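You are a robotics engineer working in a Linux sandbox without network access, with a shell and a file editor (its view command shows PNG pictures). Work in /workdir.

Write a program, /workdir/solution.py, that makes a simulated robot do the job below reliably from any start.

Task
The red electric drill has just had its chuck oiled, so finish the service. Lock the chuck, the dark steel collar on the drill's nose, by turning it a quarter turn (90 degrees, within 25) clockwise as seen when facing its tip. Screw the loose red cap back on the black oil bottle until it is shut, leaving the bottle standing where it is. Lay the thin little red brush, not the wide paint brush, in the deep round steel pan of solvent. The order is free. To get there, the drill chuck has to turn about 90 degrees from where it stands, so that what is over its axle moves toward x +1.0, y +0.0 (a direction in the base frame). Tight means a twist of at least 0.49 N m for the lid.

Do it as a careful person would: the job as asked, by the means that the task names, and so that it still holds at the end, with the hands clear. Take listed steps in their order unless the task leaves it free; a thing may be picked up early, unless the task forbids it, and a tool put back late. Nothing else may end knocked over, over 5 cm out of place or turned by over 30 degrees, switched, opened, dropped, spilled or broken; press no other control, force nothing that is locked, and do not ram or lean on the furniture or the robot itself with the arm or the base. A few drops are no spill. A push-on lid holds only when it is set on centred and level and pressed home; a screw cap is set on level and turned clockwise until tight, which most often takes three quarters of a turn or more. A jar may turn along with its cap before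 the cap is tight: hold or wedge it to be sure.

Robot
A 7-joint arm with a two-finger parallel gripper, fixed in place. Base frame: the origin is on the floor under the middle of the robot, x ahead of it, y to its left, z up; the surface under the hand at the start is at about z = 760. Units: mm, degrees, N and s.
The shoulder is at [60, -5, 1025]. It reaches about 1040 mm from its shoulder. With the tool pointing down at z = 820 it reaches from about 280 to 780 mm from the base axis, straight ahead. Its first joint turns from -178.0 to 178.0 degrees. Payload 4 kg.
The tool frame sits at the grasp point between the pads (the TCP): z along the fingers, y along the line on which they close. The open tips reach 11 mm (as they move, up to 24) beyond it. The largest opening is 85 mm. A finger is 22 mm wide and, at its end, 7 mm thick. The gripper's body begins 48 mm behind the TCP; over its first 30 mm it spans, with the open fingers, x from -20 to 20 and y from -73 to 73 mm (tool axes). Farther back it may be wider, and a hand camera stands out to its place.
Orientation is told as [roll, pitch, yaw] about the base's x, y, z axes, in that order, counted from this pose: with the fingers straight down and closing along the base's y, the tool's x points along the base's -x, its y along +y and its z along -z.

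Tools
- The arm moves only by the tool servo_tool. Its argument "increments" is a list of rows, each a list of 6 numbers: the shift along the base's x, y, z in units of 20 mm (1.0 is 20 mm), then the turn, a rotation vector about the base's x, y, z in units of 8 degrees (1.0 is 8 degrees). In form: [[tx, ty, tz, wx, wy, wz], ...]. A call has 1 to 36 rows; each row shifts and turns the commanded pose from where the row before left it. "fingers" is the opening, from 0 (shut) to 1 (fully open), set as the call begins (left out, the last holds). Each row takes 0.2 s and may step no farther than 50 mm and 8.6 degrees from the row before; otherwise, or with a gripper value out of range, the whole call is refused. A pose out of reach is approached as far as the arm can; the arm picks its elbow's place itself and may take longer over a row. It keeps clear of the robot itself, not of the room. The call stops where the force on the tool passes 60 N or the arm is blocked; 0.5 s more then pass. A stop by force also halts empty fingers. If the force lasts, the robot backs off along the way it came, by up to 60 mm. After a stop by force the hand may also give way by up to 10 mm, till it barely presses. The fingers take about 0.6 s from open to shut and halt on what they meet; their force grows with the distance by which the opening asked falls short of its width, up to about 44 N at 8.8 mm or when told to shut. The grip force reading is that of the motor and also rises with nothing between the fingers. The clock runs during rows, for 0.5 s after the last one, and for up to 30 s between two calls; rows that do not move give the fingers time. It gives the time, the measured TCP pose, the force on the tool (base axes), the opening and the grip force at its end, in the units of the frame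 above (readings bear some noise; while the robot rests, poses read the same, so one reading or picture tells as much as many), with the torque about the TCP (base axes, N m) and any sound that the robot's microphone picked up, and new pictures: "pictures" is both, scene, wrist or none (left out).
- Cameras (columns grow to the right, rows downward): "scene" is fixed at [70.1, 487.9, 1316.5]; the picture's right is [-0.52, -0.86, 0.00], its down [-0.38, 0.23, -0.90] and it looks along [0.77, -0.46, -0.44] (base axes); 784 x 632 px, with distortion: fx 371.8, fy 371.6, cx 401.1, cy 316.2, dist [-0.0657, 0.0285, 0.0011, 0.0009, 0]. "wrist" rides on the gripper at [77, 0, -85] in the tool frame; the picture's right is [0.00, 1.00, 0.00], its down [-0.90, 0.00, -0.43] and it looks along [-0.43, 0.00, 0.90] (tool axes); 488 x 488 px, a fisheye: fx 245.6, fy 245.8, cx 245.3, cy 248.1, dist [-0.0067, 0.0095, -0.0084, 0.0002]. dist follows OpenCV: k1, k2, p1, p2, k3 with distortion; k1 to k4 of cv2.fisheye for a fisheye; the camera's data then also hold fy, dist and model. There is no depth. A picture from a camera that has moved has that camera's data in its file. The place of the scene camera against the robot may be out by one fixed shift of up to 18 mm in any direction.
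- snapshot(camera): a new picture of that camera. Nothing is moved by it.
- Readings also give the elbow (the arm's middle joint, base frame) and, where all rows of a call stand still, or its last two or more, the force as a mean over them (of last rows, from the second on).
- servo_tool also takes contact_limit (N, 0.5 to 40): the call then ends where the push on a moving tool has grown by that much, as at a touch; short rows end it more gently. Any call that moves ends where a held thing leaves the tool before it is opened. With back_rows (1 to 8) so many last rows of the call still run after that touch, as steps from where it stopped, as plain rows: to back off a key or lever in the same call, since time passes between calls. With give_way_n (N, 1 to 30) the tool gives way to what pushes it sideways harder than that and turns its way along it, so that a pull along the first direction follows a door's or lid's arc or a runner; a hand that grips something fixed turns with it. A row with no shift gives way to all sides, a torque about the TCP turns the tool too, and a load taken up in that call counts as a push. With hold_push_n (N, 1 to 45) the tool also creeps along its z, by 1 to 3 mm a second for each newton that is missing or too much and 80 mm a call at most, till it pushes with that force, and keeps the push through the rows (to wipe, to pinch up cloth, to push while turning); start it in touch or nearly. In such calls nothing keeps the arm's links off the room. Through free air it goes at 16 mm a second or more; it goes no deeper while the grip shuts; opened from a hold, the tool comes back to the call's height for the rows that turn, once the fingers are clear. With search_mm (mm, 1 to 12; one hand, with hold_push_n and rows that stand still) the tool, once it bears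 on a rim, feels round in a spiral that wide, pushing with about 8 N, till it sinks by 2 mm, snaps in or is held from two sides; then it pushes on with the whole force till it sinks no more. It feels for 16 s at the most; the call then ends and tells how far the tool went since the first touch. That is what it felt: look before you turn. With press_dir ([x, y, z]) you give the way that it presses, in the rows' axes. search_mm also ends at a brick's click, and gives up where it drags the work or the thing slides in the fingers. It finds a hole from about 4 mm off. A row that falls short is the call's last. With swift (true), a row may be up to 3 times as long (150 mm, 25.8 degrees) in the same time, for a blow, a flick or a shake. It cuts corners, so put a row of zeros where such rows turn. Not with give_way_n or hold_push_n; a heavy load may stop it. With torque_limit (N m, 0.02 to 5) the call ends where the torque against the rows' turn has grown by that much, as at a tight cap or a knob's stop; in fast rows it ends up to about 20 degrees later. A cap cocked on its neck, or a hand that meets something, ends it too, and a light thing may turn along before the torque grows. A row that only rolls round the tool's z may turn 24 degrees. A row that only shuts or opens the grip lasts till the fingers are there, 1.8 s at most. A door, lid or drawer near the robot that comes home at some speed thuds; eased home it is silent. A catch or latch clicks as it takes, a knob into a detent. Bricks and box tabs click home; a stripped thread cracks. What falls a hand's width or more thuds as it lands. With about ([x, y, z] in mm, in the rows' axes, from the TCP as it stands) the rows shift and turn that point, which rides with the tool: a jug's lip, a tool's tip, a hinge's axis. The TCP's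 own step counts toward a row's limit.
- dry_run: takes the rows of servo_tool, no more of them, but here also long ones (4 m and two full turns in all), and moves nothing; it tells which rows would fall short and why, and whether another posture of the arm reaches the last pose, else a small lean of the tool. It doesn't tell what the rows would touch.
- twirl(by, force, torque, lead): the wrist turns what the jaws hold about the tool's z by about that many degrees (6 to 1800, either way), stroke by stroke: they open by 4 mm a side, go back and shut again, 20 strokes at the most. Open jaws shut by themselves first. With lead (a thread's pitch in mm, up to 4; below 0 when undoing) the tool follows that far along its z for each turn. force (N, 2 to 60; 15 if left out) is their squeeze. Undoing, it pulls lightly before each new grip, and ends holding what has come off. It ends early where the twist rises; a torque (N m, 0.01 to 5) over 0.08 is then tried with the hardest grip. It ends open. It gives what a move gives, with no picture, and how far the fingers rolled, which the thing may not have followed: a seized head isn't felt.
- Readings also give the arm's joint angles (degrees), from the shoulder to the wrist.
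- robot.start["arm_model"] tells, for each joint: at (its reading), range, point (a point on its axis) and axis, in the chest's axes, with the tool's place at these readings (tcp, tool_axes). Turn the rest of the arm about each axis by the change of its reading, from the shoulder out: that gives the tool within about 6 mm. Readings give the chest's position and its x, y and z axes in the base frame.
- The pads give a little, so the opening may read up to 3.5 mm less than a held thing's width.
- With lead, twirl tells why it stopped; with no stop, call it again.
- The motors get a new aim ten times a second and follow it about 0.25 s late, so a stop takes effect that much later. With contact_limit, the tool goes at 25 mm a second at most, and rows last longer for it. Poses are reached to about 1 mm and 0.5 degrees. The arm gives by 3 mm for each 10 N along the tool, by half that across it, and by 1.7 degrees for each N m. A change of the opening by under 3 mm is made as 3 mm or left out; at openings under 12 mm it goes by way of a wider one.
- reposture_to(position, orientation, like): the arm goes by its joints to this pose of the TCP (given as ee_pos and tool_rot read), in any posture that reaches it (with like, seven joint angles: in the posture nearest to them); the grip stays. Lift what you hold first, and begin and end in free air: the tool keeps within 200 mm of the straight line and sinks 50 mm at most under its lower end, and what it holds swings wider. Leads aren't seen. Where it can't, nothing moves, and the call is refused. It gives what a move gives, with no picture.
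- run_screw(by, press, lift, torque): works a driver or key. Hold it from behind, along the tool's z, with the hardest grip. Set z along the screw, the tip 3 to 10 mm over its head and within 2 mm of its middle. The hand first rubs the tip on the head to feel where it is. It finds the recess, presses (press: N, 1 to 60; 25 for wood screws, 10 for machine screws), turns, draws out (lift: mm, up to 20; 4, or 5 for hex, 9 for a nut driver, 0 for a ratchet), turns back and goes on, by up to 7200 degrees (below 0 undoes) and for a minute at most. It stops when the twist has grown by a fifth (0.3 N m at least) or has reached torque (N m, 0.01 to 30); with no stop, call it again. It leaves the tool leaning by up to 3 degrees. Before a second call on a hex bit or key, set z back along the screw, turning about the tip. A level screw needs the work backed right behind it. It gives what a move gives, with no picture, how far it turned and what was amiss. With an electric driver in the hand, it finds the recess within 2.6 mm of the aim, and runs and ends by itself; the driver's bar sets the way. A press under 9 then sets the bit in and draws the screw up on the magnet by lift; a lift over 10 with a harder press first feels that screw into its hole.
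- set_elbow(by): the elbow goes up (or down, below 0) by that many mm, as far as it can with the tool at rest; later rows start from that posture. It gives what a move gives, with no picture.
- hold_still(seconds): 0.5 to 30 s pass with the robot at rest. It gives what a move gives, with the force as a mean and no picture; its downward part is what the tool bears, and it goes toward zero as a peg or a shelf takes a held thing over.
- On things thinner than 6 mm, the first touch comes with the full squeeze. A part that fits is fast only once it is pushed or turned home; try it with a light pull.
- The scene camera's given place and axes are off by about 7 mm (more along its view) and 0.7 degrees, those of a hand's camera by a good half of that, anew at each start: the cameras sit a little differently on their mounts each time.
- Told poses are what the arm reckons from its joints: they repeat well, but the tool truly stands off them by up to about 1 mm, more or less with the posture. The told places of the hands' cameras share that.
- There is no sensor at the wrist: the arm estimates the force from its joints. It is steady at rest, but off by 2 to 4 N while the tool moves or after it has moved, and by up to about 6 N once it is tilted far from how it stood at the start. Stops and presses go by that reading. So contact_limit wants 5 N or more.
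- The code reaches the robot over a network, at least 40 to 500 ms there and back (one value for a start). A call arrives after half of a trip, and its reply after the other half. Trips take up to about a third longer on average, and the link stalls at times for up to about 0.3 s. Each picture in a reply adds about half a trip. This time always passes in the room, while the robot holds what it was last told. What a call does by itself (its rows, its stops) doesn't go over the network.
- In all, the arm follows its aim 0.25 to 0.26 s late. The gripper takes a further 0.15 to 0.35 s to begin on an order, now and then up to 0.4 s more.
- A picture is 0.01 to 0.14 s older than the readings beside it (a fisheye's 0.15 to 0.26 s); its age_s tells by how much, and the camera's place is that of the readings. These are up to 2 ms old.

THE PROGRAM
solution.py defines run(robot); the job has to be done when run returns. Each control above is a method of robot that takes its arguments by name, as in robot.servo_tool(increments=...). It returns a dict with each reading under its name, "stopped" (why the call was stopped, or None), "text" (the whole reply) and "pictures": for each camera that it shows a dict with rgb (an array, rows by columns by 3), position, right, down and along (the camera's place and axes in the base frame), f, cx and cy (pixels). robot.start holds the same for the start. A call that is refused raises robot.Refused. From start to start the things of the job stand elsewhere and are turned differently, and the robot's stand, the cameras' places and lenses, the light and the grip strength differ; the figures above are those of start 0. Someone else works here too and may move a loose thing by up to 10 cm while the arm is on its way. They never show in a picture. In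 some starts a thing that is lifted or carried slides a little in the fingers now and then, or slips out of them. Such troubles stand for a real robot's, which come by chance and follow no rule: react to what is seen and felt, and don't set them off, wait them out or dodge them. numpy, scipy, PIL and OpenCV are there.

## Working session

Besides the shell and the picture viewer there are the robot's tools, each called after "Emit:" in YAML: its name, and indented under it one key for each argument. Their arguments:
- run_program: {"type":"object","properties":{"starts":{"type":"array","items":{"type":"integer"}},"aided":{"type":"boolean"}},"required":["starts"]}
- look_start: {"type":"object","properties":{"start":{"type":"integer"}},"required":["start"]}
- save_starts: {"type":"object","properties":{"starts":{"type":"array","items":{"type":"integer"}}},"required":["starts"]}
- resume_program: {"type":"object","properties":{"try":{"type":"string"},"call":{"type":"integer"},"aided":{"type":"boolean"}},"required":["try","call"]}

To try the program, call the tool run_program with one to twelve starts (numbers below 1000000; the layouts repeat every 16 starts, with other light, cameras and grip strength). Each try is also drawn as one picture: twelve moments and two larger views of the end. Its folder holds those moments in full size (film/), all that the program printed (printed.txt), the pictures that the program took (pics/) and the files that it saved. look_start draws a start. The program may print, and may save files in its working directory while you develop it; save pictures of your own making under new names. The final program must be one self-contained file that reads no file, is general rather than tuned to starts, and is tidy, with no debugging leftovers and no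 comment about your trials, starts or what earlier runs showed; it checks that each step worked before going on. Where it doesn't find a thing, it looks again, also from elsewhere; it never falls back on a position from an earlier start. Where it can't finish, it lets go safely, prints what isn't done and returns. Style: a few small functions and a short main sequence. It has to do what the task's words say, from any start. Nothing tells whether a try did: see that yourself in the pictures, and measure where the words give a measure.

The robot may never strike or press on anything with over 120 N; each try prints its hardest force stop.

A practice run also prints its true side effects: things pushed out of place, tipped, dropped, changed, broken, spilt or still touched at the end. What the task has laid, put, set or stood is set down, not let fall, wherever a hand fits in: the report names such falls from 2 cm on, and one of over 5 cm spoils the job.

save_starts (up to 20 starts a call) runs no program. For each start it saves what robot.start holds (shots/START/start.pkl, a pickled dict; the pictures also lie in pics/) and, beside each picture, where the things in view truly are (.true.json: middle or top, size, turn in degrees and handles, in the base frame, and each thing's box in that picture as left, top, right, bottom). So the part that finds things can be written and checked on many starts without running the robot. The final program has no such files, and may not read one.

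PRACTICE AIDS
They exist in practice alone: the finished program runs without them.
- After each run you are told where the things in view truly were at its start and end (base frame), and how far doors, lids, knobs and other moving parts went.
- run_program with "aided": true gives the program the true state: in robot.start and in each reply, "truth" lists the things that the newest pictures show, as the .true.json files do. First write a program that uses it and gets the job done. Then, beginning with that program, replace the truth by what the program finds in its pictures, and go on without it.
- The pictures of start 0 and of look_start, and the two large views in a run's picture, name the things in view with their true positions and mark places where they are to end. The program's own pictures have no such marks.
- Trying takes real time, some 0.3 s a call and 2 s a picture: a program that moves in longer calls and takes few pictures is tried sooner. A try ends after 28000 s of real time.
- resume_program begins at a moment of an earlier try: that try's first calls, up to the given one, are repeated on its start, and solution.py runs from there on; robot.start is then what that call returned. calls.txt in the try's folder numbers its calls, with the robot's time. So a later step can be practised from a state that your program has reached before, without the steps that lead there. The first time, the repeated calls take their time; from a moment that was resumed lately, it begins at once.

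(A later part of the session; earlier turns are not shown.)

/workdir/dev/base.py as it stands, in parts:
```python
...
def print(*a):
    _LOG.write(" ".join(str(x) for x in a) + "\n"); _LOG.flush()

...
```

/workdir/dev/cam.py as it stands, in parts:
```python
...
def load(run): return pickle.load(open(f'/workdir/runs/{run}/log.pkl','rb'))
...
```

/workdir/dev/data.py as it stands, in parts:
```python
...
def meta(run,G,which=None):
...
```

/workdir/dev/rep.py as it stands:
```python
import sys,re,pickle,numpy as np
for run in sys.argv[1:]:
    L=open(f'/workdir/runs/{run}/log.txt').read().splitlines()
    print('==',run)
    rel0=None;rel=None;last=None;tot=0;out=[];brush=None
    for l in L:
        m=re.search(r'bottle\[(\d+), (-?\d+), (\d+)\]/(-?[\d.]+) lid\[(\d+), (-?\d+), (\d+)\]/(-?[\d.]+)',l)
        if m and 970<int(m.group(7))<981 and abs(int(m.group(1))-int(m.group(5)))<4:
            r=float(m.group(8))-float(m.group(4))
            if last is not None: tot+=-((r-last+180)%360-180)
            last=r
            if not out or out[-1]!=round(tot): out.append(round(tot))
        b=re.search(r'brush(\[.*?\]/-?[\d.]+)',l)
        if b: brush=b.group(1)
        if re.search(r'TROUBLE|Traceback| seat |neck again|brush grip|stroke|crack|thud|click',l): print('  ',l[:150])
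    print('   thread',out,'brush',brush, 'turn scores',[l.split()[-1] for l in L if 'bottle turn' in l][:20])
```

Emit:
run_program:
  starts: [16,18,19,20,21,22,23,24,26,27,29,31]
  aided: true

```text
start 16: the program ran to its end; ended at 350 s after 244 calls; force stops 0; side effects: none; picture: runs/015_start16/film.png
truly, at the start (base frame, mm): drill chuck middle [650.0, 381.0, 793.0], turned to -0.0 degrees (shut 0.0, open 360.0); motor oil bottle middle [647.0, 230.0, 871.0], turned 15.0 degrees; small grease brush middle [392.0, 156.0, 765.0], turned 169.0 degrees; parts wash pan middle [620.0, -160.0, 798.0], turned -24.0 degrees
truly, at the end (base frame, mm): drill chuck middle [648.0, 380.0, 793.0], turned to -92.1 degrees (shut 0.0, open 360.0); motor oil bottle middle [649.0, 228.0, 871.0], turned 15.0 degrees; parts wash pan middle [620.0, -160.0, 798.0], turned -24.0 degrees; selector wheel middle [928.0, -30.0, 807.0], turned to 0.0 degrees (shut -36.0, open 36.0); lever roller middle [917.0, 10.0, 811.0], turned to 0.1 degrees (shut 0.0, open 360.0); gear selector middle [933.0, -28.0, 788.0], turned -70.0 degrees; roller lever middle [931.0, 17.0, 814.0], turned to 0.1 degrees (shut 0.0, open 18.0); domed hub cap middle [983.0, -346.0, 798.0], turned -90.0 degrees; wire brush middle [844.0, -514.0, 775.0], turned 68.0 degrees; flywheel side crankcase middle [961.0, -284.0, 789.0], turned -90.0 degrees; lid middle [649.0, 228.0, 976.0], turned -26.0 degrees; steel strap middle [1058.0, -353.0, 819.0], turned -45.0 degrees
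truly, parts that move: drill chuck turns from 0 (shut) to 360 (open) degrees: -0 at the start, -92.1 to -0 on the way, -92.1 at the end; drill trigger slides from 0 (shut) to 6 (open) mm: -0 at the start, -0 to -0 on the way, -0 at the end; roller lever turns from 0 (shut) to 18 (open) degrees: 0.1 at the start, 0.1 to 0.1 on the way, 0.1 at the end; selector wheel turns from -36 (shut) to 36 (open) degrees: 0 at the start, 0 to 0 on the way, 0 at the end; lever roller turns from 0 (shut) to 360 (open) degrees: 0.1 at the start, 0.1 to 0.1 on the way, 0.1 at the end
The service is finished.

start 18: the program ran to its end; ended at 372 s after 285 calls; force stops 0; side effects: none; picture: runs/015_start18/film.png
truly, at the start (base frame, mm): drill chuck middle [600.0, 331.0, 793.0], turned to -0.0 degrees (shut 0.0, open 360.0); motor oil bottle middle [570.0, 171.0, 871.0], turned -113.0 degrees; small grease brush middle [423.0, 207.0, 765.0], turned 77.0 degrees; parts wash pan middle [578.0, -90.0, 798.0], turned -13.0 degrees; lid middle [370.0, 330.0, 771.0], turned -90.0 degrees; spark plug middle [350.0, 550.0, 810.0], turned -70.0 degrees; cylinder head middle [350.0, 550.0, 782.0], turned -70.0 degrees
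truly, at the end (base frame, mm): drill chuck middle [600.0, 331.0, 793.0], turned to -91.3 degrees (shut 0.0, open 360.0); motor oil bottle middle [572.0, 171.0, 871.0], turned -112.0 degrees; parts wash pan middle [578.0, -90.0, 798.0], turned -13.0 degrees; lid middle [572.0, 171.0, 976.0], turned -31.0 degrees; lever roller middle [867.0, -40.0, 811.0], turned to 0.1 degrees (shut 0.0, open 360.0); selector wheel middle [878.0, -80.0, 807.0], turned to 0.0 degrees (shut -36.0, open 36.0); roller lever middle [881.0, -33.0, 814.0], turned to 0.1 degrees (shut 0.0, open 18.0); gear selector middle [883.0, -78.0, 788.0], turned -70.0 degrees
truly, parts that move: drill chuck turns from 0 (shut) to 360 (open) degrees: -0 at the start, -91.3 to -0 on the way, -91.3 at the end; drill trigger slides from 0 (shut) to 6 (open) mm: -0 at the start, -0 to -0 on the way, -0 at the end; lever roller turns from 0 (shut) to 360 (open) degrees: 0.1 at the start, 0.1 to 0.1 on the way, 0.1 at the end; roller lever turns from 0 (shut) to 18 (open) degrees: 0.1 at the start, 0.1 to 0.1 on the way, 0.1 at the end; selector wheel turns from -36 (shut) to 36 (open) degrees: 0 at the start, 0 to 0 on the way, 0 at the end
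The service is finished.

start 19: the program ran to its end; ended at 403 s after 308 calls; force stops 0; side effects: none; picture: runs/015_start19/film.png
truly, at the start (base frame, mm): drill chuck middle [650.0, 331.0, 793.0], turned to -0.0 degrees (shut 0.0, open 360.0); motor oil bottle middle [602.0, 206.0, 871.0], turned 85.0 degrees; small grease brush middle [626.0, 49.0, 765.0], turned -168.0 degrees; parts wash pan middle [572.0, -248.0, 798.0], turned 174.0 degrees
truly, at the end (base frame, mm): drill chuck middle [651.0, 331.0, 793.0], turned to -93.0 degrees (shut 0.0, open 360.0); motor oil bottle middle [601.0, 204.0, 871.0], turned 83.0 degrees; parts wash pan middle [572.0, -248.0, 798.0], turned 174.0 degrees; selector wheel middle [928.0, -80.0, 807.0], turned to 0.0 degrees (shut -36.0, open 36.0)
truly, parts that move: drill chuck turns from 0 (shut) to 360 (open) degrees: -0 at the start, -93 to -0 on the way, -93 at the end; drill trigger slides from 0 (shut) to 6 (open) mm: -0 at the start, -0 to -0 on the way, -0 at the end; roller lever turns from 0 (shut) to 18 (open) degrees: 0.1 at the start, 0.1 to 0.1 on the way, 0.1 at the end; lever roller turns from 0 (shut) to 360 (open) degrees: 0.1 at the start, 0.1 to 0.1 on the way, 0.1 at the end; selector wheel turns from -36 (shut) to 36 (open) degrees: 0 at the start, 0 to 0 on the way, 0 at the end
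The service is finished.

start 20: the program ran to its end; ended at 351 s after 233 calls; force stops 0; side effects: none; picture: runs/015_start20/film.png
truly, at the start (base frame, mm): drill chuck middle [700.0, 331.0, 793.0], turned to -0.0 degrees (shut 0.0, open 360.0); motor oil bottle middle [638.0, 149.0, 871.0], turned -73.0 degrees; small grease brush middle [429.0, 183.0, 765.0], turned -133.0 degrees; parts wash pan middle [661.0, -99.0, 798.0], turned 159.0 degrees
truly, at the end (base frame, mm): drill chuck middle [700.0, 330.0, 793.0], turned to -90.2 degrees (shut 0.0, open 360.0); motor oil bottle middle [637.0, 147.0, 871.0], turned -74.0 degrees; parts wash pan middle [661.0, -99.0, 798.0], turned 159.0 degrees; lid middle [637.0, 147.0, 976.0], turned -15.0 degrees; selector wheel middle [978.0, -80.0, 807.0], turned to 0.0 degrees (shut -36.0, open 36.0); roller lever middle [981.0, -33.0, 814.0], turned to 0.1 degrees (shut 0.0, open 18.0); gear selector middle [983.0, -78.0, 788.0], turned -70.0 degrees
truly, parts that move: drill chuck turns from 0 (shut) to 360 (open) degrees: -0 at the start, -90.2 to -0 on the way, -90.2 at the end; drill trigger slides from 0 (shut) to 6 (open) mm: -0 at the start, -0 to -0 on the way, -0 at the end; roller lever turns from 0 (shut) to 18 (open) degrees: 0.1 at the start, 0.1 to 0.1 on the way, 0.1 at the end; selector wheel turns from -36 (shut) to 36 (open) degrees: 0 at the start, 0 to 0 on the way, 0 at the end; lever roller turns from 0 (shut) to 360 (open) degrees: 0.1 at the start, 0.1 to 0.1 on the way, 0.1 at the end
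The service is finished.

start 21: the program ran to its end; ended at 468 s after 322 calls; force stops 0; side effects: none; picture: runs/015_start21/film.png
truly, at the start (base frame, mm): drill chuck middle [600.0, 381.0, 793.0], turned to -0.0 degrees (shut 0.0, open 360.0); motor oil bottle middle [627.0, 270.0, 871.0], turned -10.0 degrees; small grease brush middle [360.0, 319.0, 765.0], turned -13.0 degrees; parts wash pan middle [553.0, -14.0, 798.0], turned -75.0 degrees
truly, at the end (base frame, mm): drill chuck middle [601.0, 380.0, 793.0], turned to -94.3 degrees (shut 0.0, open 360.0); motor oil bottle middle [630.0, 272.0, 871.0], turned -7.0 degrees; parts wash pan middle [553.0, -14.0, 798.0], turned -75.0 degrees; selector wheel middle [878.0, -30.0, 807.0], turned to 0.0 degrees (shut -36.0, open 36.0); roller lever middle [881.0, 17.0, 814.0], turned to 0.1 degrees (shut 0.0, open 18.0); lid middle [630.0, 272.0, 976.0], turned 51.0 degrees; gear selector middle [883.0, -28.0, 788.0], turned -70.0 degrees
truly, parts that move: drill chuck turns from 0 (shut) to 360 (open) degrees: -0 at the start, -94.4 to -0 on the way, -94.3 at the end; drill trigger slides from 0 (shut) to 6 (open) mm: -0 at the start, -0 to -0 on the way, -0 at the end; roller lever turns from 0 (shut) to 18 (open) degrees: 0.1 at the start, 0.1 to 0.1 on the way, 0.1 at the end; lever roller turns from 0 (shut) to 360 (open) degrees: 0.1 at the start, 0.1 to 0.1 on the way, 0.1 at the end; selector wheel turns from -36 (shut) to 36 (open) degrees: 0 at the start, 0 to 0 on the way, 0 at the end
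The service is finished.

start 22: the program ran to its end; ended at 402 s after 276 calls; force stops 0; side effects: none; picture: runs/015_start22/film.png
truly, at the start (base frame, mm): drill chuck middle [650.0, 331.0, 793.0], turned to -0.0 degrees (shut 0.0, open 360.0); motor oil bottle middle [562.0, 226.0, 871.0], turned -71.0 degrees; small grease brush middle [358.0, -168.0, 765.0], turned -73.0 degrees; parts wash pan middle [744.0, 14.0, 798.0], turned -179.0 degrees
truly, at the end (base frame, mm): drill chuck middle [650.0, 330.0, 793.0], turned to -87.9 degrees (shut 0.0, open 360.0); motor oil bottle middle [563.0, 226.0, 871.0], turned -71.0 degrees; parts wash pan middle [744.0, 14.0, 798.0], turned -179.0 degrees; roller lever middle [931.0, -33.0, 814.0], turned to 0.1 degrees (shut 0.0, open 18.0); selector wheel middle [928.0, -80.0, 807.0], turned to 0.0 degrees (shut -36.0, open 36.0); gear selector middle [933.0, -78.0, 788.0], turned -70.0 degrees; lid middle [563.0, 226.0, 976.0], turned -21.0 degrees; swing arm crankcase middle [1095.0, 146.0, 870.0], turned -90.0 degrees; flywheel side crankcase middle [961.0, -334.0, 789.0], turned -90.0 degrees; domed hub cap middle [983.0, -396.0, 798.0], turned -90.0 degrees
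truly, parts that move: drill chuck turns from 0 (shut) to 360 (open) degrees: -0 at the start, -87.9 to 0.5 on the way, -87.9 at the end; drill trigger slides from 0 (shut) to 6 (open) mm: -0 at the start, -0 to -0 on the way, -0 at the end; roller lever turns from 0 (shut) to 18 (open) degrees: 0.1 at the start, 0.1 to 0.1 on the way, 0.1 at the end; selector wheel turns from -36 (shut) to 36 (open) degrees: 0 at the start, 0 to 0 on the way, 0 at the end
The service is finished.

start 23: the program ran to its end; ended at 453 s after 256 calls; force stops 0; side effects: none; picture: runs/015_start23/film.png
truly, at the start (base frame, mm): drill chuck middle [600.0, 381.0, 793.0], turned to -0.0 degrees (shut 0.0, open 360.0); motor oil bottle middle [664.0, 208.0, 871.0], turned -174.0 degrees; small grease brush middle [362.0, 248.0, 765.0], turned 72.0 degrees; parts wash pan middle [580.0, -60.0, 798.0], turned -38.0 degrees
truly, at the end (base frame, mm): drill chuck middle [600.0, 380.0, 793.0], turned to -93.0 degrees (shut 0.0, open 360.0); motor oil bottle middle [666.0, 205.0, 871.0], turned -175.0 degrees; parts wash pan middle [580.0, -60.0, 798.0], turned -38.0 degrees; selector wheel middle [878.0, -30.0, 807.0], turned to 0.0 degrees (shut -36.0, open 36.0); lever roller middle [867.0, 10.0, 811.0], turned to 0.1 degrees (shut 0.0, open 360.0); roller lever middle [881.0, 17.0, 814.0], turned to 0.1 degrees (shut 0.0, open 18.0); gear selector middle [883.0, -28.0, 788.0], turned -70.0 degrees; flywheel side crankcase middle [911.0, -284.0, 789.0], turned -90.0 degrees; domed hub cap middle [933.0, -346.0, 798.0], turned -90.0 degrees
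truly, parts that move: drill chuck turns from 0 (shut) to 360 (open) degrees: -0 at the start, -93 to -0 on the way, -93 at the end; drill trigger slides from 0 (shut) to 6 (open) mm: -0 at the start, -0 to -0 on the way, -0 at the end; roller lever turns from 0 (shut) to 18 (open) degrees: 0.1 at the start, 0.1 to 0.1 on the way, 0.1 at the end; selector wheel turns from -36 (shut) to 36 (open) degrees: 0 at the start, 0 to 0 on the way, 0 at the end; lever roller turns from 0 (shut) to 360 (open) degrees: 0.1 at the start, 0.1 to 0.1 on the way, 0.1 at the end
The service is finished.

start 24: the program ran to its end; ended at 418 s after 278 calls; force stops 0; side effects: none; picture: runs/015_start24/film.png
truly, at the start (base frame, mm): drill chuck middle [650.0, 381.0, 793.0], turned to -0.0 degrees (shut 0.0, open 360.0); motor oil bottle middle [640.0, 196.0, 871.0], turned 160.0 degrees; small grease brush middle [387.0, 119.0, 765.0], turned 31.0 degrees; parts wash pan middle [662.0, -55.0, 798.0], turned 84.0 degrees
truly, at the end (base frame, mm): drill chuck middle [650.0, 380.0, 793.0], turned to -91.1 degrees (shut 0.0, open 360.0); motor oil bottle middle [643.0, 194.0, 871.0], turned 159.0 degrees; parts wash pan middle [662.0, -55.0, 798.0], turned 84.0 degrees; lid middle [643.0, 194.0, 976.0], turned -44.0 degrees; selector wheel middle [928.0, -30.0, 807.0], turned to 0.0 degrees (shut -36.0, open 36.0); roller lever middle [931.0, 17.0, 814.0], turned to 0.1 degrees (shut 0.0, open 18.0); gear selector middle [933.0, -28.0, 788.0], turned -70.0 degrees
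truly, parts that move: drill chuck turns from 0 (shut) to 360 (open) degrees: -0 at the start, -91.1 to -0 on the way, -91.1 at the end; drill trigger slides from 0 (shut) to 6 (open) mm: -0 at the start, -0 to -0 on the way, -0 at the end; roller lever turns from 0 (shut) to 18 (open) degrees: 0.1 at the start, 0.1 to 0.1 on the way, 0.1 at the end; selector wheel turns from -36 (shut) to 36 (open) degrees: 0 at the start, 0 to 0 on the way, 0 at the end; lever roller turns from 0 (shut) to 360 (open) degrees: 0.1 at the start, 0.1 to 0.1 on the way, 0.1 at the end
The service is finished.

start 26: the program ran to its end; ended at 379 s after 261 calls; force stops 0; side effects: none; picture: runs/015_start26/film.png
truly, at the start (base frame, mm): drill chuck middle [600.0, 331.0, 793.0], turned to -0.0 degrees (shut 0.0, open 360.0); motor oil bottle middle [568.0, 171.0, 871.0], turned -133.0 degrees; small grease brush middle [389.0, 205.0, 765.0], turned -73.0 degrees; parts wash pan middle [578.0, -175.0, 798.0], turned -33.0 degrees
truly, at the end (base frame, mm): drill chuck middle [600.0, 330.0, 793.0], turned to -90.9 degrees (shut 0.0, open 360.0); motor oil bottle middle [568.0, 171.0, 871.0], turned -133.0 degrees; parts wash pan middle [578.0, -175.0, 798.0], turned -33.0 degrees; selector wheel middle [878.0, -80.0, 807.0], turned to 0.0 degrees (shut -36.0, open 36.0); lever roller middle [867.0, -40.0, 811.0], turned to 0.1 degrees (shut 0.0, open 360.0); gear selector middle [883.0, -78.0, 788.0], turned -70.0 degrees; roller lever middle [881.0, -33.0, 814.0], turned to 0.1 degrees (shut 0.0, open 18.0); lid middle [568.0, 171.0, 976.0], turned 47.0 degrees; domed hub cap middle [933.0, -396.0, 798.0], turned -90.0 degrees; flywheel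 side crankcase middle [911.0, -334.0, 789.0], turned -90.0 degrees; wire brush middle [794.0, -564.0, 775.0], turned 68.0 degrees
truly, parts that move: drill chuck turns from 0 (shut) to 360 (open) degrees: -0 at the start, -90.9 to -0 on the way, -90.9 at the end; drill trigger slides from 0 (shut) to 6 (open) mm: -0 at the start, -0 to -0 on the way, -0 at the end; roller lever turns from 0 (shut) to 18 (open) degrees: 0.1 at the start, 0.1 to 0.1 on the way, 0.1 at the end; selector wheel turns from -36 (shut) to 36 (open) degrees: 0 at the start, 0 to 0 on the way, 0 at the end; lever roller turns from 0 (shut) to 360 (open) degrees: 0.1 at the start, 0.1 to 0.1 on the way, 0.1 at the end
The service is finished.

start 27: the program ran to its end; ended at 367 s after 246 calls; force stops 0; side effects: none; picture: runs/015_start27/film.png
truly, at the start (base frame, mm): drill chuck middle [600.0, 381.0, 793.0], turned to -0.0 degrees (shut 0.0, open 360.0); motor oil bottle middle [569.0, 182.0, 871.0], turned 168.0 degrees; small grease brush middle [447.0, -15.0, 765.0], turned -112.0 degrees; parts wash pan middle [690.0, 6.0, 798.0], turned 2.0 degrees; lid middle [370.0, 380.0, 771.0], turned -90.0 degrees; spark plug middle [350.0, 600.0, 810.0], turned -70.0 degrees; cylinder head middle [350.0, 600.0, 782.0], turned -70.0 degrees; dark grey wire offcut middle [511.0, 574.0, 781.0]
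truly, at the end (base frame, mm): drill chuck middle [599.0, 380.0, 793.0], turned to -94.4 degrees (shut 0.0, open 360.0); motor oil bottle middle [570.0, 182.0, 871.0], turned 171.0 degrees; parts wash pan middle [690.0, 6.0, 798.0], turned 2.0 degrees; selector wheel middle [878.0, -30.0, 807.0], turned to 0.0 degrees (shut -36.0, open 36.0); roller lever middle [881.0, 17.0, 814.0], turned to 0.1 degrees (shut 0.0, open 18.0); lid middle [570.0, 182.0, 976.0], turned -30.0 degrees; gear selector middle [883.0, -28.0, 788.0], turned -70.0 degrees; flywheel side crankcase middle [911.0, -284.0, 789.0], turned -90.0 degrees; domed hub cap middle [933.0, -346.0, 798.0], turned -90.0 degrees
truly, parts that move: drill chuck turns from 0 (shut) to 360 (open) degrees: -0 at the start, -94.7 to -0 on the way, -94.4 at the end; drill trigger slides from 0 (shut) to 6 (open) mm: -0 at the start, -0 to -0 on the way, -0 at the end; roller lever turns from 0 (shut) to 18 (open) degrees: 0.1 at the start, 0.1 to 0.1 on the way, 0.1 at the end; selector wheel turns from -36 (shut) to 36 (open) degrees: 0 at the start, 0 to 0 on the way, 0 at the end; lever roller turns from 0 (shut) to 360 (open) degrees: 0.1 at the start, 0.1 to 0.1 on the way, 0.1 at the end
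The service is finished.

start 29: the program ran to its end; ended at 476 s after 324 calls; force stops 0; side effects: none; picture: runs/015_start29/film.png
truly, at the start (base frame, mm): drill chuck middle [650.0, 381.0, 793.0], turned to -0.0 degrees (shut 0.0, open 360.0); motor oil bottle middle [611.0, 219.0, 871.0], turned 30.0 degrees; small grease brush middle [453.0, -5.0, 765.0], turned 122.0 degrees; parts wash pan middle [652.0, -64.0, 798.0], turned 100.0 degrees; lid middle [420.0, 380.0, 771.0], turned -90.0 degrees
truly, at the end (base frame, mm): drill chuck middle [650.0, 380.0, 793.0], turned to -90.7 degrees (shut 0.0, open 360.0); motor oil bottle middle [610.0, 219.0, 871.0], turned 31.0 degrees; parts wash pan middle [656.0, -65.0, 798.0], turned 100.0 degrees; lid middle [610.0, 219.0, 976.0], turned -25.0 degrees; lever roller middle [917.0, 10.0, 811.0], turned to 0.1 degrees (shut 0.0, open 360.0); selector wheel middle [928.0, -30.0, 807.0], turned to 0.0 degrees (shut -36.0, open 36.0); roller lever middle [931.0, 17.0, 814.0], turned to 0.1 degrees (shut 0.0, open 18.0); gear selector middle [933.0, -28.0, 788.0], turned -70.0 degrees
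truly, parts that move: drill chuck turns from 0 (shut) to 360 (open) degrees: -0 at the start, -91 to -0 on the way, -90.7 at the end; drill trigger slides from 0 (shut) to 6 (open) mm: -0 at the start, -0 to -0 on the way, -0 at the end; roller lever turns from 0 (shut) to 18 (open) degrees: 0.1 at the start, 0.1 to 0.1 on the way, 0.1 at the end; selector wheel turns from -36 (shut) to 36 (open) degrees: 0 at the start, 0 to 0 on the way, 0 at the end; lever roller turns from 0 (shut) to 360 (open) degrees: 0.1 at the start, 0.1 to 0.1 on the way, 0.1 at the end
soak_brush: something is in the way of the brush
soak_brush: something is in the way of the brush
The service is finished.

start 31: the program ran to its end; ended at 378 s after 250 calls; force stops 0; side effects: none; picture: runs/015_start31/film.png
truly, at the start (base frame, mm): drill chuck middle [700.0, 381.0, 793.0], turned to -0.0 degrees (shut 0.0, open 360.0); motor oil bottle middle [647.0, 182.0, 871.0], turned 169.0 degrees; small grease brush middle [471.0, 212.0, 765.0], turned -45.0 degrees; parts wash pan middle [677.0, -72.0, 798.0], turned -170.0 degrees; lid middle [470.0, 380.0, 771.0], turned -90.0 degrees
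truly, at the end (base frame, mm): drill chuck middle [699.0, 380.0, 793.0], turned to -89.9 degrees (shut 0.0, open 360.0); motor oil bottle middle [647.0, 181.0, 871.0], turned 169.0 degrees; parts wash pan middle [677.0, -72.0, 798.0], turned -170.0 degrees; lid middle [647.0, 181.0, 976.0], turned -27.0 degrees; selector wheel middle [978.0, -30.0, 807.0], turned to 0.0 degrees (shut -36.0, open 36.0); roller lever middle [981.0, 17.0, 814.0], turned to 0.1 degrees (shut 0.0, open 18.0); gear selector middle [983.0, -28.0, 788.0], turned -70.0 degrees; flywheel side crankcase middle [1011.0, -284.0, 789.0], turned -90.0 degrees; domed hub cap middle [1033.0, -346.0, 798.0], turned -90.0 degrees
truly, parts that move: drill chuck turns from 0 (shut) to 360 (open) degrees: -0 at the start, -90 to -0 on the way, -89.9 at the end; drill trigger slides from 0 (shut) to 6 (open) mm: -0 at the start, -0 to -0 on the way, -0 at the end; roller lever turns from 0 (shut) to 18 (open) degrees: 0.1 at the start, 0.1 to 0.1 on the way, 0.1 at the end; selector wheel turns from -36 (shut) to 36 (open) degrees: 0 at the start, 0 to 0 on the way, 0 at the end; lever roller turns from 0 (shut) to 360 (open) degrees: 0.1 at the start, 0.1 to 0.1 on the way, 0.1 at the end
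The service is finished.
```

```bash
cd /workdir/dev && sed -i "s/, 'turn scores',\[l.split()\[-1\] for l in L if 'bottle turn' in l\]\[:20\])/)/; s/| seat |neck again|brush grip|stroke|/| seat |brush grip|/" rep.py && python3 rep.py 015_start{16,18,19,20,21,22,23,24,26,27,29,31}; ./lg 015_start29 | tail -50 | cut -c1-170
```

```text
== 015_start16
     88.0 seat 0 0 [-0.2  0.  25.4] -0.2
    323.5 brush grip [392.8 156.4 782.5] 169 140
   thread [0, 49, 97, 145, 193, 241, 254, 255, 256] brush [619, -158, 769]/134.0
== 015_start18
     95.3 seat 0 0 [ 0.4  0.  25.4] 17.9
    106.6 seat 1.8 0 [ 0.4  0.  25.3] 17.5
    118.0 seat -1.8 0 [ 0.4  0.  25.4] 17.7
    129.4 seat 0 1.6 [ 0.1  0.  25.4] 18.0
    140.7 seat 0 -1.6 [ 0.2  0.  24.8] 18.2
    152.1 seat 0 0 [ 0.1  0.  25. ] -0.5
    341.0 brush grip [423.5 206.7 783.2] 77 53
   thread [0, 48, 96, 144, 192, 241, 256, 257, 258, 259, 260, 259] brush [579, -89, 769]/80.0
== 015_start19
    100.8 seat 0 0 [ 0.1  0.  25.3] 17.9
    111.8 seat 1.8 0 [ 0.1  0.  25.3] 17.7
    123.1 seat -1.8 0 [-0.1  0.  25.6] 17.7
    133.4 seat 0 1.6 [-0.3  0.  25.6] 17.7
    142.3 seat 0 -1.6 [ 0.   0.  25.4] -0.7
    377.8 brush grip [626.   47.7 783.8] 192 31
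   thread [0, 47, 96, 144, 192, 240, 255, 258, 260, 261, 262, 261] brush [572, -250, 769]/-176.0
== 015_start20
    104.8 seat 0 0 [ 0.   0.  26.1] -0.4
    318.3 brush grip [430.2 183.1 784.1] 227 72
   thread [0, 48, 97, 145, 194, 242, 256, 259, 260] brush [663, -99, 769]/-129.0
== 015_start21
    108.2 seat 0 0 [ 0.1  0.  26. ] 17.5
    120.8 seat 1.8 0 [ 0.   0.  25.7] 18.1
    133.6 seat -1.8 0 [-0.3  0.  26. ] 18.0
    146.5 seat 0 1.6 [ 0.1  0.  26.1] 18.3
    159.4 seat 0 -1.6 [-0.2  0.  26.4] 17.7
    169.7 seat 0 0 [ 0.2  0.  25.7] -0.3
    435.1 brush grip [361.1 320.4 782.8] 347 13
   thread [0, 48, 95, 144, 192, 239, 255, 256, 257] brush [552, -13, 769]/-31.0
== 015_start22
    112.2 seat 0 0 [ 0.6  0.  25.6] -0.6
    371.1 brush grip [ 356.4 -166.5  784.4] 287 238
   thread [0, 47, 95, 143, 191, 239, 256, 255, 256, 257, 258, 257] brush [744, 13, 769]/-59.0
== 015_start23
    131.6 seat 0 0 [ 0.5  0.  25.6] -0.3
    417.9 brush grip [343.5 153.8 783.6] 71 120
   thread [0, 48, 97, 145, 193, 241, 255, 254, 255, 258, 259] brush [581, -59, 769]/84.0
== 015_start24
     98.8 seat 0 0 [ 0.5  0.  26.1] -0.4
    390.4 brush grip [385.8 117.4 783.1] 31 105
   thread [0, 47, 96, 144, 190, 239, 269, 270, 271, 272] brush [664, -55, 769]/24.0
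== 015_start26
    109.6 seat 0 0 [ 0.5  0.  25.8] 18.4
    119.1 seat 1.8 0 [ 0.1  0.  25.6] -0.3
    350.7 brush grip [389.  205.6 782.9] 287 67
   thread [0, 48, 96, 144, 193, 240, 255, 254, 255, 254, 255] brush [578, -175, 769]/-78.0
== 015_start27
    102.4 seat 0 0 [ 0.4  0.  25.2] -0.5
    340.2 brush grip [446.7 -14.4 783.8] 248 56
   thread [0, 49, 97, 145, 192, 242, 255, 256, 257] brush [690, 3, 769]/-119.0
== 015_start29
     97.0 seat 0 0 [ 0.9  0.  25.8] -0.7
    337.6 brush grip [453.8  -6.4 784.1] 122 24
    349.9 TROUBLE something is in the way of the brush
    392.0 brush grip [493.4 -35.4 784.1] 122 -11
    403.5 TROUBLE something is in the way of the brush
    451.5 brush grip [493.3 -35.2 784.1] 122 -10
   thread [0, 48, 97, 145, 193, 241, 255, 256, 255, 256] brush [655, -67, 769]/114.0
== 015_start31
    104.7 seat 0 0 [-0.   0.  22.9] -0.8
    344.5 brush grip [470.1 212.2 782.9] 315 52
   thread [0, 48, 95, 144, 192, 241, 255, 257, 258, 257] brush [677, -72, 769]/-37.0
 319.2 chuck 89.9
 325.2   [228] pic 45 bottle[610, 219, 871]/31.0 lid[610, 219, 976]/-25.0 chuck[650, 380, 793]/-90.7 brush[453, -5, 765]/122.0 pan[652, -64, 798]/100.0
 325.2 locate chuck 1 [649.5 382.3  89.5] 0.73 0.29
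 332.4   [231] pic 46 bottle[610, 219, 871]/31.0 lid[610, 219, 976]/-25.0 chuck[650, 380, 793]/-90.7 brush[453, -5, 765]/122.0 pan[652, -64, 798]/100.0
 332.4 locate pan 1 [ 6.521e+02 -6.470e+01  4.000e-01] 0.36 0.34
 332.4 locate brush 1 [677.9 -50.3 126.4] 0.0 0.0
 337.6   [235] pic 47 bottle[610, 219, 871]/31.0 lid[610, 219, 976]/-25.0 chuck[650, 380, 793]/-90.7 brush[453, -5, 765]/122.0 pan[652, -64, 798]/100.0
 337.6 locate brush 1 [464.5 -23.3 122.4] 0.72 0.46
 337.6 brush grip [453.8  -6.4 784.1] 122 24
 349.9 TROUBLE something is in the way of the brush
 356.0   [250] pic 48 bottle[610, 219, 871]/31.0 lid[610, 219, 976]/-25.0 chuck[650, 380, 793]/-90.7 brush[494, -34, 765]/123.0 pan[652, -64, 798]/100.0
 360.7   [253] pic 49 bottle[610, 219, 871]/31.0 lid[610, 219, 976]/-25.0 chuck[650, 380, 793]/-90.7 brush[494, -34, 765]/123.0 pan[652, -64, 798]/100.0
 364.9   [256] pic 50 bottle[610, 219, 871]/31.0 lid[610, 219, 976]/-25.0 chuck[650, 380, 793]/-90.7 brush[494, -34, 765]/123.0 pan[652, -64, 798]/100.0
 368.8   [259] pic 51 bottle[610, 219, 871]/31.0 lid[610, 219, 976]/-25.0 chuck[650, 380, 793]/-90.7 brush[494, -34, 765]/123.0 pan[652, -64, 798]/100.0
 372.6   [262] pic 52 bottle[610, 219, 871]/31.0 lid[610, 219, 976]/-25.0 chuck[650, 380, 793]/-90.7 brush[494, -34, 765]/123.0 pan[652, -64, 798]/100.0
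 377.2   [265] pic 53 bottle[610, 219, 871]/31.0 lid[610, 219, 976]/-25.0 chuck[650, 380, 793]/-90.7 brush[494, -34, 765]/123.0 pan[652, -64, 798]/100.0
 377.2 locate bottle 6 [610.  219.5  32. ] 0.54 0.31
 377.2 locate cap 6 [5.419e+02 5.446e+02 1.000e-01] 0.51 0.2
 377.2 locate chuck 6 [648.8 381.7  89.5] 0.76 0.2
 377.2 locate pan 6 [651.9 -65.8   1.5] 0.75 0.38
 377.2 locate brush 6 [505.4 -53.3 122.7] 0.81 0.36
 387.0   [268] pic 54 bottle[610, 219, 871]/31.0 lid[610, 219, 976]/-25.0 chuck[650, 380, 793]/-90.7 brush[494, -34, 765]/123.0 pan[652, -64, 798]/100.0
 387.0 locate pan 1 [ 6.509e+02 -6.590e+01  1.000e-01] 0.21 0.42
 387.0 locate brush 1 [600.3 -20.3  94.7] 0.0 0.0
 392.0   [272] pic 55 bottle[610, 219, 871]/31.0 lid[610, 219, 976]/-25.0 chuck[650, 380, 793]/-90.7 brush[494, -34, 765]/123.0 pan[652, -64, 798]/100.0
 392.0 locate brush 1 [504.1 -52.3 122.2] 0.68 0.4
 392.0 brush grip [493.4 -35.4 784.1] 122 -11
 403.5 TROUBLE something is in the way of the brush
 413.8   [287] pic 56 bottle[610, 219, 871]/31.0 lid[610, 219, 976]/-25.0 chuck[650, 380, 793]/-90.7 brush[494, -34, 765]/123.0 pan[656, -65, 798]/100.0
 418.6   [290] pic 57 bottle[610, 219, 871]/31.0 lid[610, 219, 976]/-25.0 chuck[650, 380, 793]/-90.7 brush[494, -34, 765]/123.0 pan[656, -65, 798]/100.0
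 422.7   [293] pic 58 bottle[610, 219, 871]/31.0 lid[610, 219, 976]/-25.0 chuck[650, 380, 793]/-90.7 brush[494, -34, 765]/123.0 pan[656, -65, 798]/100.0
 426.6   [296] pic 59 bottle[610, 219, 871]/31.0 lid[610, 219, 976]/-25.0 chuck[650, 380, 793]/-90.7 brush[494, -34, 765]/123.0 pan[656, -65, 798]/100.0
 430.5   [299] pic 60 bottle[610, 219, 871]/31.0 lid[610, 219, 976]/-25.0 chuck[650, 380, 793]/-90.7 brush[494, -34, 765]/123.0 pan[656, -65, 798]/100.0
 435.1   [302] pic 61 bottle[610, 219, 871]/31.0 lid[610, 219, 976]/-25.0 chuck[650, 380, 793]/-90.7 brush[494, -34, 765]/123.0 pan[656, -65, 798]/100.0
 435.1 locate bottle 6 [609.9 219.5  32.1] 0.54 0.32
 435.1 locate cap 6 [542.1 544.6  -1.9] 0.5 0.2
 435.1 locate chuck 6 [648.8 381.8  89.6] 0.78 0.2
 435.1 locate pan 6 [ 6.556e+02 -6.650e+01 -4.000e-01] 0.75 0.38
 435.1 locate brush 6 [505.8 -53.5 123. ] 0.82 0.36
 446.8   [305] pic 62 bottle[610, 219, 871]/31.0 lid[610, 219, 976]/-25.0 chuck[650, 380, 793]/-90.7 brush[494, -34, 765]/123.0 pan[656, -65, 798]/100.0
 446.8 locate pan 1 [ 6.545e+02 -6.690e+01 -6.000e-01] 0.2 0.41
 446.8 locate brush 1 [704.5 -33.  157. ] 0.0 0.0
 451.5   [309] pic 63 bottle[610, 219, 871]/31.0 lid[610, 219, 976]/-25.0 chuck[650, 380, 793]/-90.7 brush[494, -34, 765]/123.0 pan[656, -65, 798]/100.0
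 451.5 locate brush 1 [504.1 -52.1 122.5] 0.7 0.44
 451.5 brush grip [493.3 -35.2 784.1] 122 -10
 461.8   [316] pic 64 bottle[610, 219, 871]/31.0 lid[610, 219, 976]/-25.0 chuck[650, 380, 793]/-90.7 brush[638, -29, 891]/114.0 pan[656, -65, 798]/100.0
 461.8 locate pan 1 [ 6.554e+02 -6.710e+01 -1.000e-01] 0.18 0.37
 476.0   [324] pic 65 bottle[610, 219, 871]/31.0 lid[610, 219, 976]/-25.0 chuck[650, 380, 793]/-90.7 brush[655, -67, 769]/114.0 pan[656, -65, 798]/100.0
 476.0 locate pan 1 [ 6.553e+02 -6.700e+01 -5.000e-01] 0.75 0.39
 476.0 locate brush 1 [662.3 -85.8 113.5] 0.71 0.38
```

```bash
cd /workdir/dev && for s in 18 19 21 26; do echo == $s; grep -B2 -A0 -E ' seat |top False' ../runs/015_start$s/log.txt | grep -E 'pic|seat|top' | cut -c1-90; grep "contact_limit" ../runs/015_start$s/log.txt | sed -n 2,8p | cut -c1-140; done
```

```text
== 18
  53.3   [31] pic 9 bottle[570, 171, 871]/-113.0 lid[370, 330, 771]/-90.0 chuck[600, 331, 
  53.3 top False [570.1 171.4 972.3] 0.58
  95.3   [66] pic 14 bottle[570, 171, 871]/-113.0 lid[571, 171, 997]/-133.0 chuck[600, 331
  95.3 seat 0 0 [ 0.4  0.  25.4] 17.9
 106.6   [79] pic 15 bottle[570, 171, 871]/-113.0 lid[569, 172, 997]/-133.0 chuck[600, 331
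 106.6 seat 1.8 0 [ 0.4  0.  25.3] 17.5
 118.0   [92] pic 16 bottle[570, 171, 871]/-113.0 lid[573, 169, 997]/-133.0 chuck[600, 331
 118.0 seat -1.8 0 [ 0.4  0.  25.4] 17.7
 129.4   [105] pic 17 bottle[570, 171, 871]/-113.0 lid[572, 172, 997]/-133.0 chuck[600, 33
 129.4 seat 0 1.6 [ 0.1  0.  25.4] 18.0
 140.7   [118] pic 18 bottle[570, 171, 871]/-113.0 lid[570, 169, 997]/-133.0 chuck[600, 33
 140.7 seat 0 -1.6 [ 0.2  0.  24.8] 18.2
 152.1   [130] pic 19 bottle[571, 171, 871]/-113.0 lid[571, 171, 978]/-133.0 chuck[600, 33
 152.1 seat 0 0 [ 0.1  0.  25. ] -0.5
  91.5   [61] 9 {'contact_limit': 6} p [570.8, 171.7, 1008.4] [0.1, 0.1, -26.1] F [0.6, -0.1, 2.0] Tz 0.11 w 39.2 g 42.4 j7 128.2 stopped in
  93.7   [63] 8 {'contact_limit': 6} p [570.5, 171.8, 1008.2] [0.1, 0.1, -26.1] F [-0.1, -1.2, 1.4] Tz -0.01 w 39.2 g 42.0 j7 128.2 stopped 
 102.8   [74] 9 {'contact_limit': 6} p [568.2, 172.4, 1008.2] [0.1, 0.0, -26.1] F [-0.2, -0.6, 2.2] Tz 0.12 w 39.2 g 42.7 j7 127.9 stopped i
 105.0   [76] 8 {'contact_limit': 6} p [568.5, 172.2, 1008.2] [0.2, -0.3, -26.2] F [0.9, 0.1, 1.3] Tz 0.08 w 39.2 g 42.3 j7 127.7 stopped in
 114.2   [87] 9 {'contact_limit': 6} p [572.3, 169.9, 1008.5] [-0.2, -0.3, -26.6] F [1.1, 0.1, 1.3] Tz -0.06 w 39.2 g 42.3 j7 127.5 stopped 
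 116.4   [89] 8 {'contact_limit': 6} p [572.0, 170.0, 1008.1] [0.0, 0.0, -26.6] F [1.2, 0.9, 0.5] Tz 0.05 w 39.2 g 42.6 j7 127.7 stopped in 
 125.6   [100] 9 {'contact_limit': 6} p [572.1, 172.9, 1008.3] [0.0, 0.0, -26.6] F [0.6, 0.1, 1.4] Tz 0.15 w 39.2 g 42.9 j7 127.3 stopped in
== 19
  55.8   [31] pic 9 bottle[602, 206, 871]/85.0 lid[420, 330, 771]/-90.0 chuck[650, 331, 79
  55.8 top False [602.2 205.3 972.2] 0.57
 100.8   [71] pic 14 bottle[602, 206, 871]/85.0 lid[603, 206, 997]/-127.0 chuck[650, 331, 
 100.8 seat 0 0 [ 0.1  0.  25.3] 17.9
 111.8   [84] pic 15 bottle[602, 206, 871]/85.0 lid[601, 206, 997]/-127.0 chuck[650, 331, 
 111.8 seat 1.8 0 [ 0.1  0.  25.3] 17.7
 123.1   [97] pic 16 bottle[602, 206, 871]/85.0 lid[604, 205, 997]/-127.0 chuck[650, 331, 
 123.1 seat -1.8 0 [-0.1  0.  25.6] 17.7
 133.4   [109] pic 17 bottle[602, 206, 871]/85.0 lid[603, 207, 997]/-127.0 chuck[650, 331,
 133.4 seat 0 1.6 [-0.3  0.  25.6] 17.7
 142.3   [119] pic 18 bottle[601, 203, 871]/85.0 lid[601, 203, 978]/-127.0 chuck[650, 331,
 142.3 seat 0 -1.6 [ 0.   0.  25.4] -0.7
  97.1   [66] 9 {'contact_limit': 6} p [602.8, 204.9, 1009.1] [0.0, 0.0, -24.2] F [-0.4, -0.4, 0.5] Tz 0.09 w 39.1 g 43.4 j7 129.3 stopped i
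  99.2   [68] 8 {'contact_limit': 6} p [602.8, 205.2, 1009.1] [0.0, 0.0, -24.2] F [-0.5, -0.4, 0.9] Tz 0.21 w 39.1 g 43.7 j7 129.2 stopped i
 108.1   [79] 9 {'contact_limit': 6} p [600.5, 206.2, 1008.9] [0.1, -0.3, -24.5] F [0.8, -0.7, 2.5] Tz -0.02 w 39.1 g 43.3 j7 128.6 stopped 
 110.3   [81] 8 {'contact_limit': 6} p [600.4, 206.1, 1009.0] [0.1, -0.2, -24.5] F [-0.3, 0.7, 1.0] Tz 0.17 w 39.1 g 44.0 j7 128.6 stopped i
 119.4   [92] 9 {'contact_limit': 6} p [603.8, 204.5, 1009.1] [-0.1, -0.1, -24.2] F [-0.1, 0.3, 2.0] Tz 0.06 w 38.9 g 43.8 j7 129.1 stopped 
 121.5   [94] 8 {'contact_limit': 6} p [604.1, 204.7, 1009.1] [-0.1, -0.1, -24.2] F [-0.9, -1.1, 1.0] Tz 0.17 w 38.9 g 43.4 j7 129.1 stopped
 129.7   [104] 9 {'contact_limit': 6} p [602.5, 206.7, 1009.0] [0.0, 0.0, -24.2] F [-1.1, 0.8, 1.5] Tz 0.05 w 38.9 g 43.7 j7 128.8 stopped i
== 21
  59.9   [31] pic 9 bottle[627, 270, 871]/-10.0 lid[370, 380, 771]/-90.0 chuck[600, 381, 7
  59.9 top False [627.9 270.5 971.1] 0.59
 108.2   [67] pic 14 bottle[627, 270, 871]/-10.0 lid[629, 271, 997]/-55.0 chuck[600, 381, 
 108.2 seat 0 0 [ 0.1  0.  26. ] 17.5
 120.8   [80] pic 15 bottle[627, 270, 871]/-10.0 lid[627, 271, 997]/-55.0 chuck[600, 381, 
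 120.8 seat 1.8 0 [ 0.   0.  25.7] 18.1
 133.6   [93] pic 16 bottle[627, 270, 871]/-10.0 lid[630, 270, 997]/-55.0 chuck[600, 381, 
 133.6 seat -1.8 0 [-0.3  0.  26. ] 18.0
 146.5   [106] pic 17 bottle[627, 270, 871]/-10.0 lid[629, 272, 997]/-55.0 chuck[600, 381,
 146.5 seat 0 1.6 [ 0.1  0.  26.1] 18.3
 159.4   [119] pic 18 bottle[627, 270, 871]/-10.0 lid[627, 269, 997]/-55.0 chuck[600, 381,
 159.4 seat 0 -1.6 [-0.2  0.  26.4] 17.7
 169.7   [129] pic 19 bottle[628, 271, 872]/-10.0 lid[628, 271, 979]/-55.0 chuck[600, 381,
 169.7 seat 0 0 [ 0.2  0.  25.7] -0.3
 103.8   [62] 9 {'contact_limit': 6} p [628.1, 271.2, 1009.1] [0.0, -0.1, -19.6] F [-0.3, -0.6, 1.6] Tz 0.05 w 39.6 g 29.2 j7 133.5 stopped 
 106.4   [64] 8 {'contact_limit': 6} p [628.4, 271.1, 1009.1] [0.1, 0.2, -19.3] F [1.7, -0.3, -0.7] Tz -0.02 w 39.6 g 29.7 j7 133.9 stopped 
 116.6   [75] 9 {'contact_limit': 6} p [626.4, 271.1, 1009.0] [0.0, 0.2, -19.3] F [0.4, 0.2, 1.3] Tz 0.08 w 39.6 g 29.6 j7 133.6 stopped in 
 119.0   [77] 8 {'contact_limit': 6} p [626.4, 271.2, 1008.7] [-0.1, -0.5, -19.3] F [0.6, -0.3, 0.3] Tz -0.03 w 39.6 g 29.9 j7 133.3 stopped
 129.4   [88] 9 {'contact_limit': 6} p [629.3, 270.1, 1008.9] [0.1, -0.2, -19.3] F [0.0, -1.4, 1.2] Tz 0.07 w 39.6 g 29.7 j7 133.6 stopped i
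 131.8   [90] 8 {'contact_limit': 6} p [629.3, 270.1, 1009.1] [0.1, -0.2, -19.3] F [-0.4, -1.3, 0.4] Tz 0.03 w 39.6 g 30.2 j7 133.6 stopped 
 142.2   [101] 9 {'contact_limit': 6} p [628.7, 272.4, 1008.9] [-0.4, 0.0, -19.3] F [0.7, -1.2, 1.0] Tz 0.1 w 39.6 g 29.7 j7 133.3 stopped i
== 26
  62.3   [31] pic 9 bottle[568, 171, 871]/-133.0 lid[370, 330, 771]/-90.0 chuck[600, 331, 
  62.3 top False [568.1 171.2 972.5] 0.61
 109.6   [71] pic 14 bottle[568, 171, 871]/-133.0 lid[569, 170, 997]/-58.0 chuck[600, 331,
 109.6 seat 0 0 [ 0.5  0.  25.8] 18.4
 119.1   [81] pic 15 bottle[568, 171, 871]/-133.0 lid[568, 171, 978]/-58.0 chuck[600, 331,
 119.1 seat 1.8 0 [ 0.1  0.  25.6] -0.3
 105.8   [66] 9 {'contact_limit': 6} p [568.0, 171.2, 1008.9] [0.0, 0.0, -26.7] F [-1.9, -0.7, 0.7] Tz -0.04 w 39.1 g 29.7 j7 127.0 stopped 
 108.0   [68] 8 {'contact_limit': 6} p [568.0, 170.7, 1008.9] [0.0, 0.0, -26.2] F [-1.2, -2.0, -0.4] Tz -0.13 w 39.1 g 29.8 j7 127.5 stopped
 118.3   [79] 9 {'contact_limit': 6} p [566.9, 171.4, 993.2] [-0.1, 0.1, -26.1] F [-1.0, -1.2, 0.0] Tz -0.04 w 39.1 g 29.8 j7 127.1 stopped 
 151.6   [99] 16 {'contact_limit': 6} p [567.5, 170.7, 993.6] [0.3, -0.2, -11.1] F [0.4, -0.9, 0.0] Tz 0.01 w 58.4 g 0.0 j7 140.1  
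 239.8   [165] 16 {'contact_limit': 6} p [567.4, 171.6, 989.7] [-0.1, 0.0, 133.8] F [-0.6, -1.1, 0.7] Tz -0.19 w 58.4 g 0.2 j7 -55.0  
 307.9   [217] 16 {'contact_limit': 6} p [599.2, 336.9, 802.8] [7.4, 0.1, -90.6] F [-0.6, -0.4, 0.4] Tz -0.25 w 53.1 g 0.0 j7 48.9  
 356.0   [248] 10 {'contact_limit': 6} p [389.6, 205.7, 783.6] [0.4, 0.3, -72.5] F [-0.9, -1.1, 0.7] Tz -0.14 w 32.0 g 0.3 j7 57.8 stopped i
```

```bash
cd /workdir/runs && sed -n 55,70p 015_start18/calls.txt | cut -c1-330; grep -E '\[(5[4-9]|6[0-9]|7[0-6])\]' 015_start18/log.txt | cut -c1-130; cat 015_start18/../014_start6/pics/*wrist.json 2>/dev/null | head -c 0; python3 - <<'E'
import pickle
s=pickle.load(open('/workdir/runs/015_start18/meta.pkl','rb'))
print(s[14]['reply']['text'])
E
```

```text
55 85.8 s servo_tool
56 86.6 s servo_tool
57 87.4 s servo_tool
58 88.2 s servo_tool
59 89.0 s servo_tool
60 89.8 s servo_tool
61 91.5 s servo_tool
62 92.3 s servo_tool
63 93.7 s servo_tool
64 94.5 s servo_tool
65 95.3 s servo_tool
66 95.4 s snapshot
67 96.4 s servo_tool
68 97.2 s servo_tool
69 98.0 s servo_tool
70 98.8 s servo_tool
  84.7   [54] pic 13 bottle[570, 171, 871]/-113.0 lid[571, 171, 1015]/-133.0 chuck[600, 331, 793]/-0.0 brush[423, 207, 765]/77.0 p
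  85.8   [55] 1  p [570.2, 172.0, 1016.4] [0.0, 0.0, -26.5] F [0.1, 0.5, 1.3] Tz 0.13 w 39.2 g 42.7 j7 128.0  
  86.6   [56] 1  p [571.3, 171.1, 1014.8] [0.0, 0.1, -26.6] F [0.7, -0.5, 1.3] Tz 0.13 w 39.2 g 42.2 j7 128.0  
  87.4   [57] 1  p [570.4, 171.3, 1015.8] [0.0, -0.4, -26.0] F [0.3, 0.1, 1.6] Tz -0.02 w 39.2 g 42.9 j7 128.2  
  88.2   [58] 1  p [570.5, 170.8, 1015.3] [0.0, 0.1, -26.6] F [0.0, 0.6, 1.4] Tz -0.04 w 39.2 g 42.7 j7 128.0  
  89.0   [59] 1  p [570.4, 170.9, 1015.6] [0.0, 0.1, -26.5] F [0.0, 0.5, 1.6] Tz -0.04 w 39.2 g 42.3 j7 128.0  
  89.8   [60] 1  p [570.4, 170.9, 1015.6] [0.0, 0.1, -26.6] F [-0.1, 0.5, 1.5] Tz -0.04 w 39.2 g 42.4 j7 128.0  
  91.5   [61] 9 {'contact_limit': 6} p [570.8, 171.7, 1008.4] [0.1, 0.1, -26.1] F [0.6, -0.1, 2.0] Tz 0.11 w 39.2 g 42.4 j7 128.2 
  92.3   [62] 1  p [570.8, 171.5, 1011.6] [0.1, 0.0, -26.1] F [0.7, 0.1, 1.3] Tz 0.0 w 39.2 g 42.5 j7 128.3  
  93.7   [63] 8 {'contact_limit': 6} p [570.5, 171.8, 1008.2] [0.1, 0.1, -26.1] F [-0.1, -1.2, 1.4] Tz -0.01 w 39.2 g 42.0 j7 128.
  94.5   [64] 1  p [570.9, 171.7, 1012.0] [0.1, 0.0, -26.1] F [0.1, 0.5, 0.9] Tz -0.04 w 39.2 g 42.9 j7 128.2  
  95.3   [65] 1  p [570.8, 171.6, 1011.5] [0.1, 0.1, -26.1] F [0.1, 0.4, 0.8] Tz -0.04 w 39.2 g 42.7 j7 128.2  
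  95.3   [66] pic 14 bottle[570, 171, 871]/-113.0 lid[571, 171, 997]/-133.0 chuck[600, 331, 793]/-0.0 brush[423, 207, 765]/77.0 pa
  96.4   [67] 1  p [570.2, 171.5, 1019.9] [0.1, 0.1, -26.1] F [-0.3, 0.5, 0.8] Tz -0.1 w 39.2 g 42.2 j7 128.4  
  97.2   [68] 1  p [569.2, 172.3, 1014.9] [0.1, 0.0, -26.6] F [0.6, 1.1, 1.1] Tz 0.18 w 39.2 g 42.7 j7 127.7  
  98.0   [69] 1  p [569.1, 172.1, 1015.2] [0.1, 0.0, -26.6] F [0.7, 1.0, 1.3] Tz 0.18 w 39.2 g 42.1 j7 127.7  
  98.8   [70] 1  p [569.0, 171.2, 1016.3] [0.1, 0.0, -26.6] F [1.6, -0.1, 0.4] Tz 0.03 w 39.2 g 42.2 j7 127.8  
  99.6   [71] 1  p [568.3, 172.9, 1015.0] [-0.4, 0.1, -26.1] F [0.6, -0.6, 1.7] Tz 0.18 w 39.2 g 42.2 j7 127.9  
 100.4   [72] 1  p [568.9, 170.9, 1016.4] [0.1, -0.5, -26.6] F [1.1, 0.0, 0.3] Tz 0.05 w 39.2 g 42.4 j7 127.5  
 101.2   [73] 1  p [569.3, 172.2, 1014.8] [0.1, 0.1, -26.6] F [-0.5, -0.2, 0.7] Tz -0.01 w 39.2 g 42.7 j7 127.7  
 102.8   [74] 9 {'contact_limit': 6} p [568.2, 172.4, 1008.2] [0.1, 0.0, -26.1] F [-0.2, -0.6, 2.2] Tz 0.12 w 39.2 g 42.7 j7 127.9
 103.6   [75] 1  p [568.4, 172.2, 1011.9] [0.1, 0.0, -26.1] F [0.1, -0.4, 0.7] Tz -0.14 w 39.2 g 43.2 j7 128.0  
 105.0   [76] 8 {'contact_limit': 6} p [568.5, 172.2, 1008.2] [0.2, -0.3, -26.2] F [0.9, 0.1, 1.3] Tz 0.08 w 39.2 g 42.3 j7 127.7 
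time_s: 95.3
ee_pos: [570.8, 171.6, 1011.5]
tool_rot: [0.1, 0.1, -26.1]
contact_force: [0.1, 0.4, 0.8]
mean force: [0.1, 0.43, 0.81]
torque: [-0.17, -0.11, -0.04]
width: 39.2
gripper_force: 42.7
joint angles: [8.9, 34.4, -18.1, 66.9, 10.2, 80.2, 128.2]
elbow: [294.0, 30.9, 1373.1]
joints allow a turn about the tool's z of: [340.0, -70.0]
chest position: [0.1, 0.0, 1024.7]
chest axes: [[1.0, 0.0, 0.0], [0.0, 1.0, 0.0], [0.0, 0.0, 1.0]]
```

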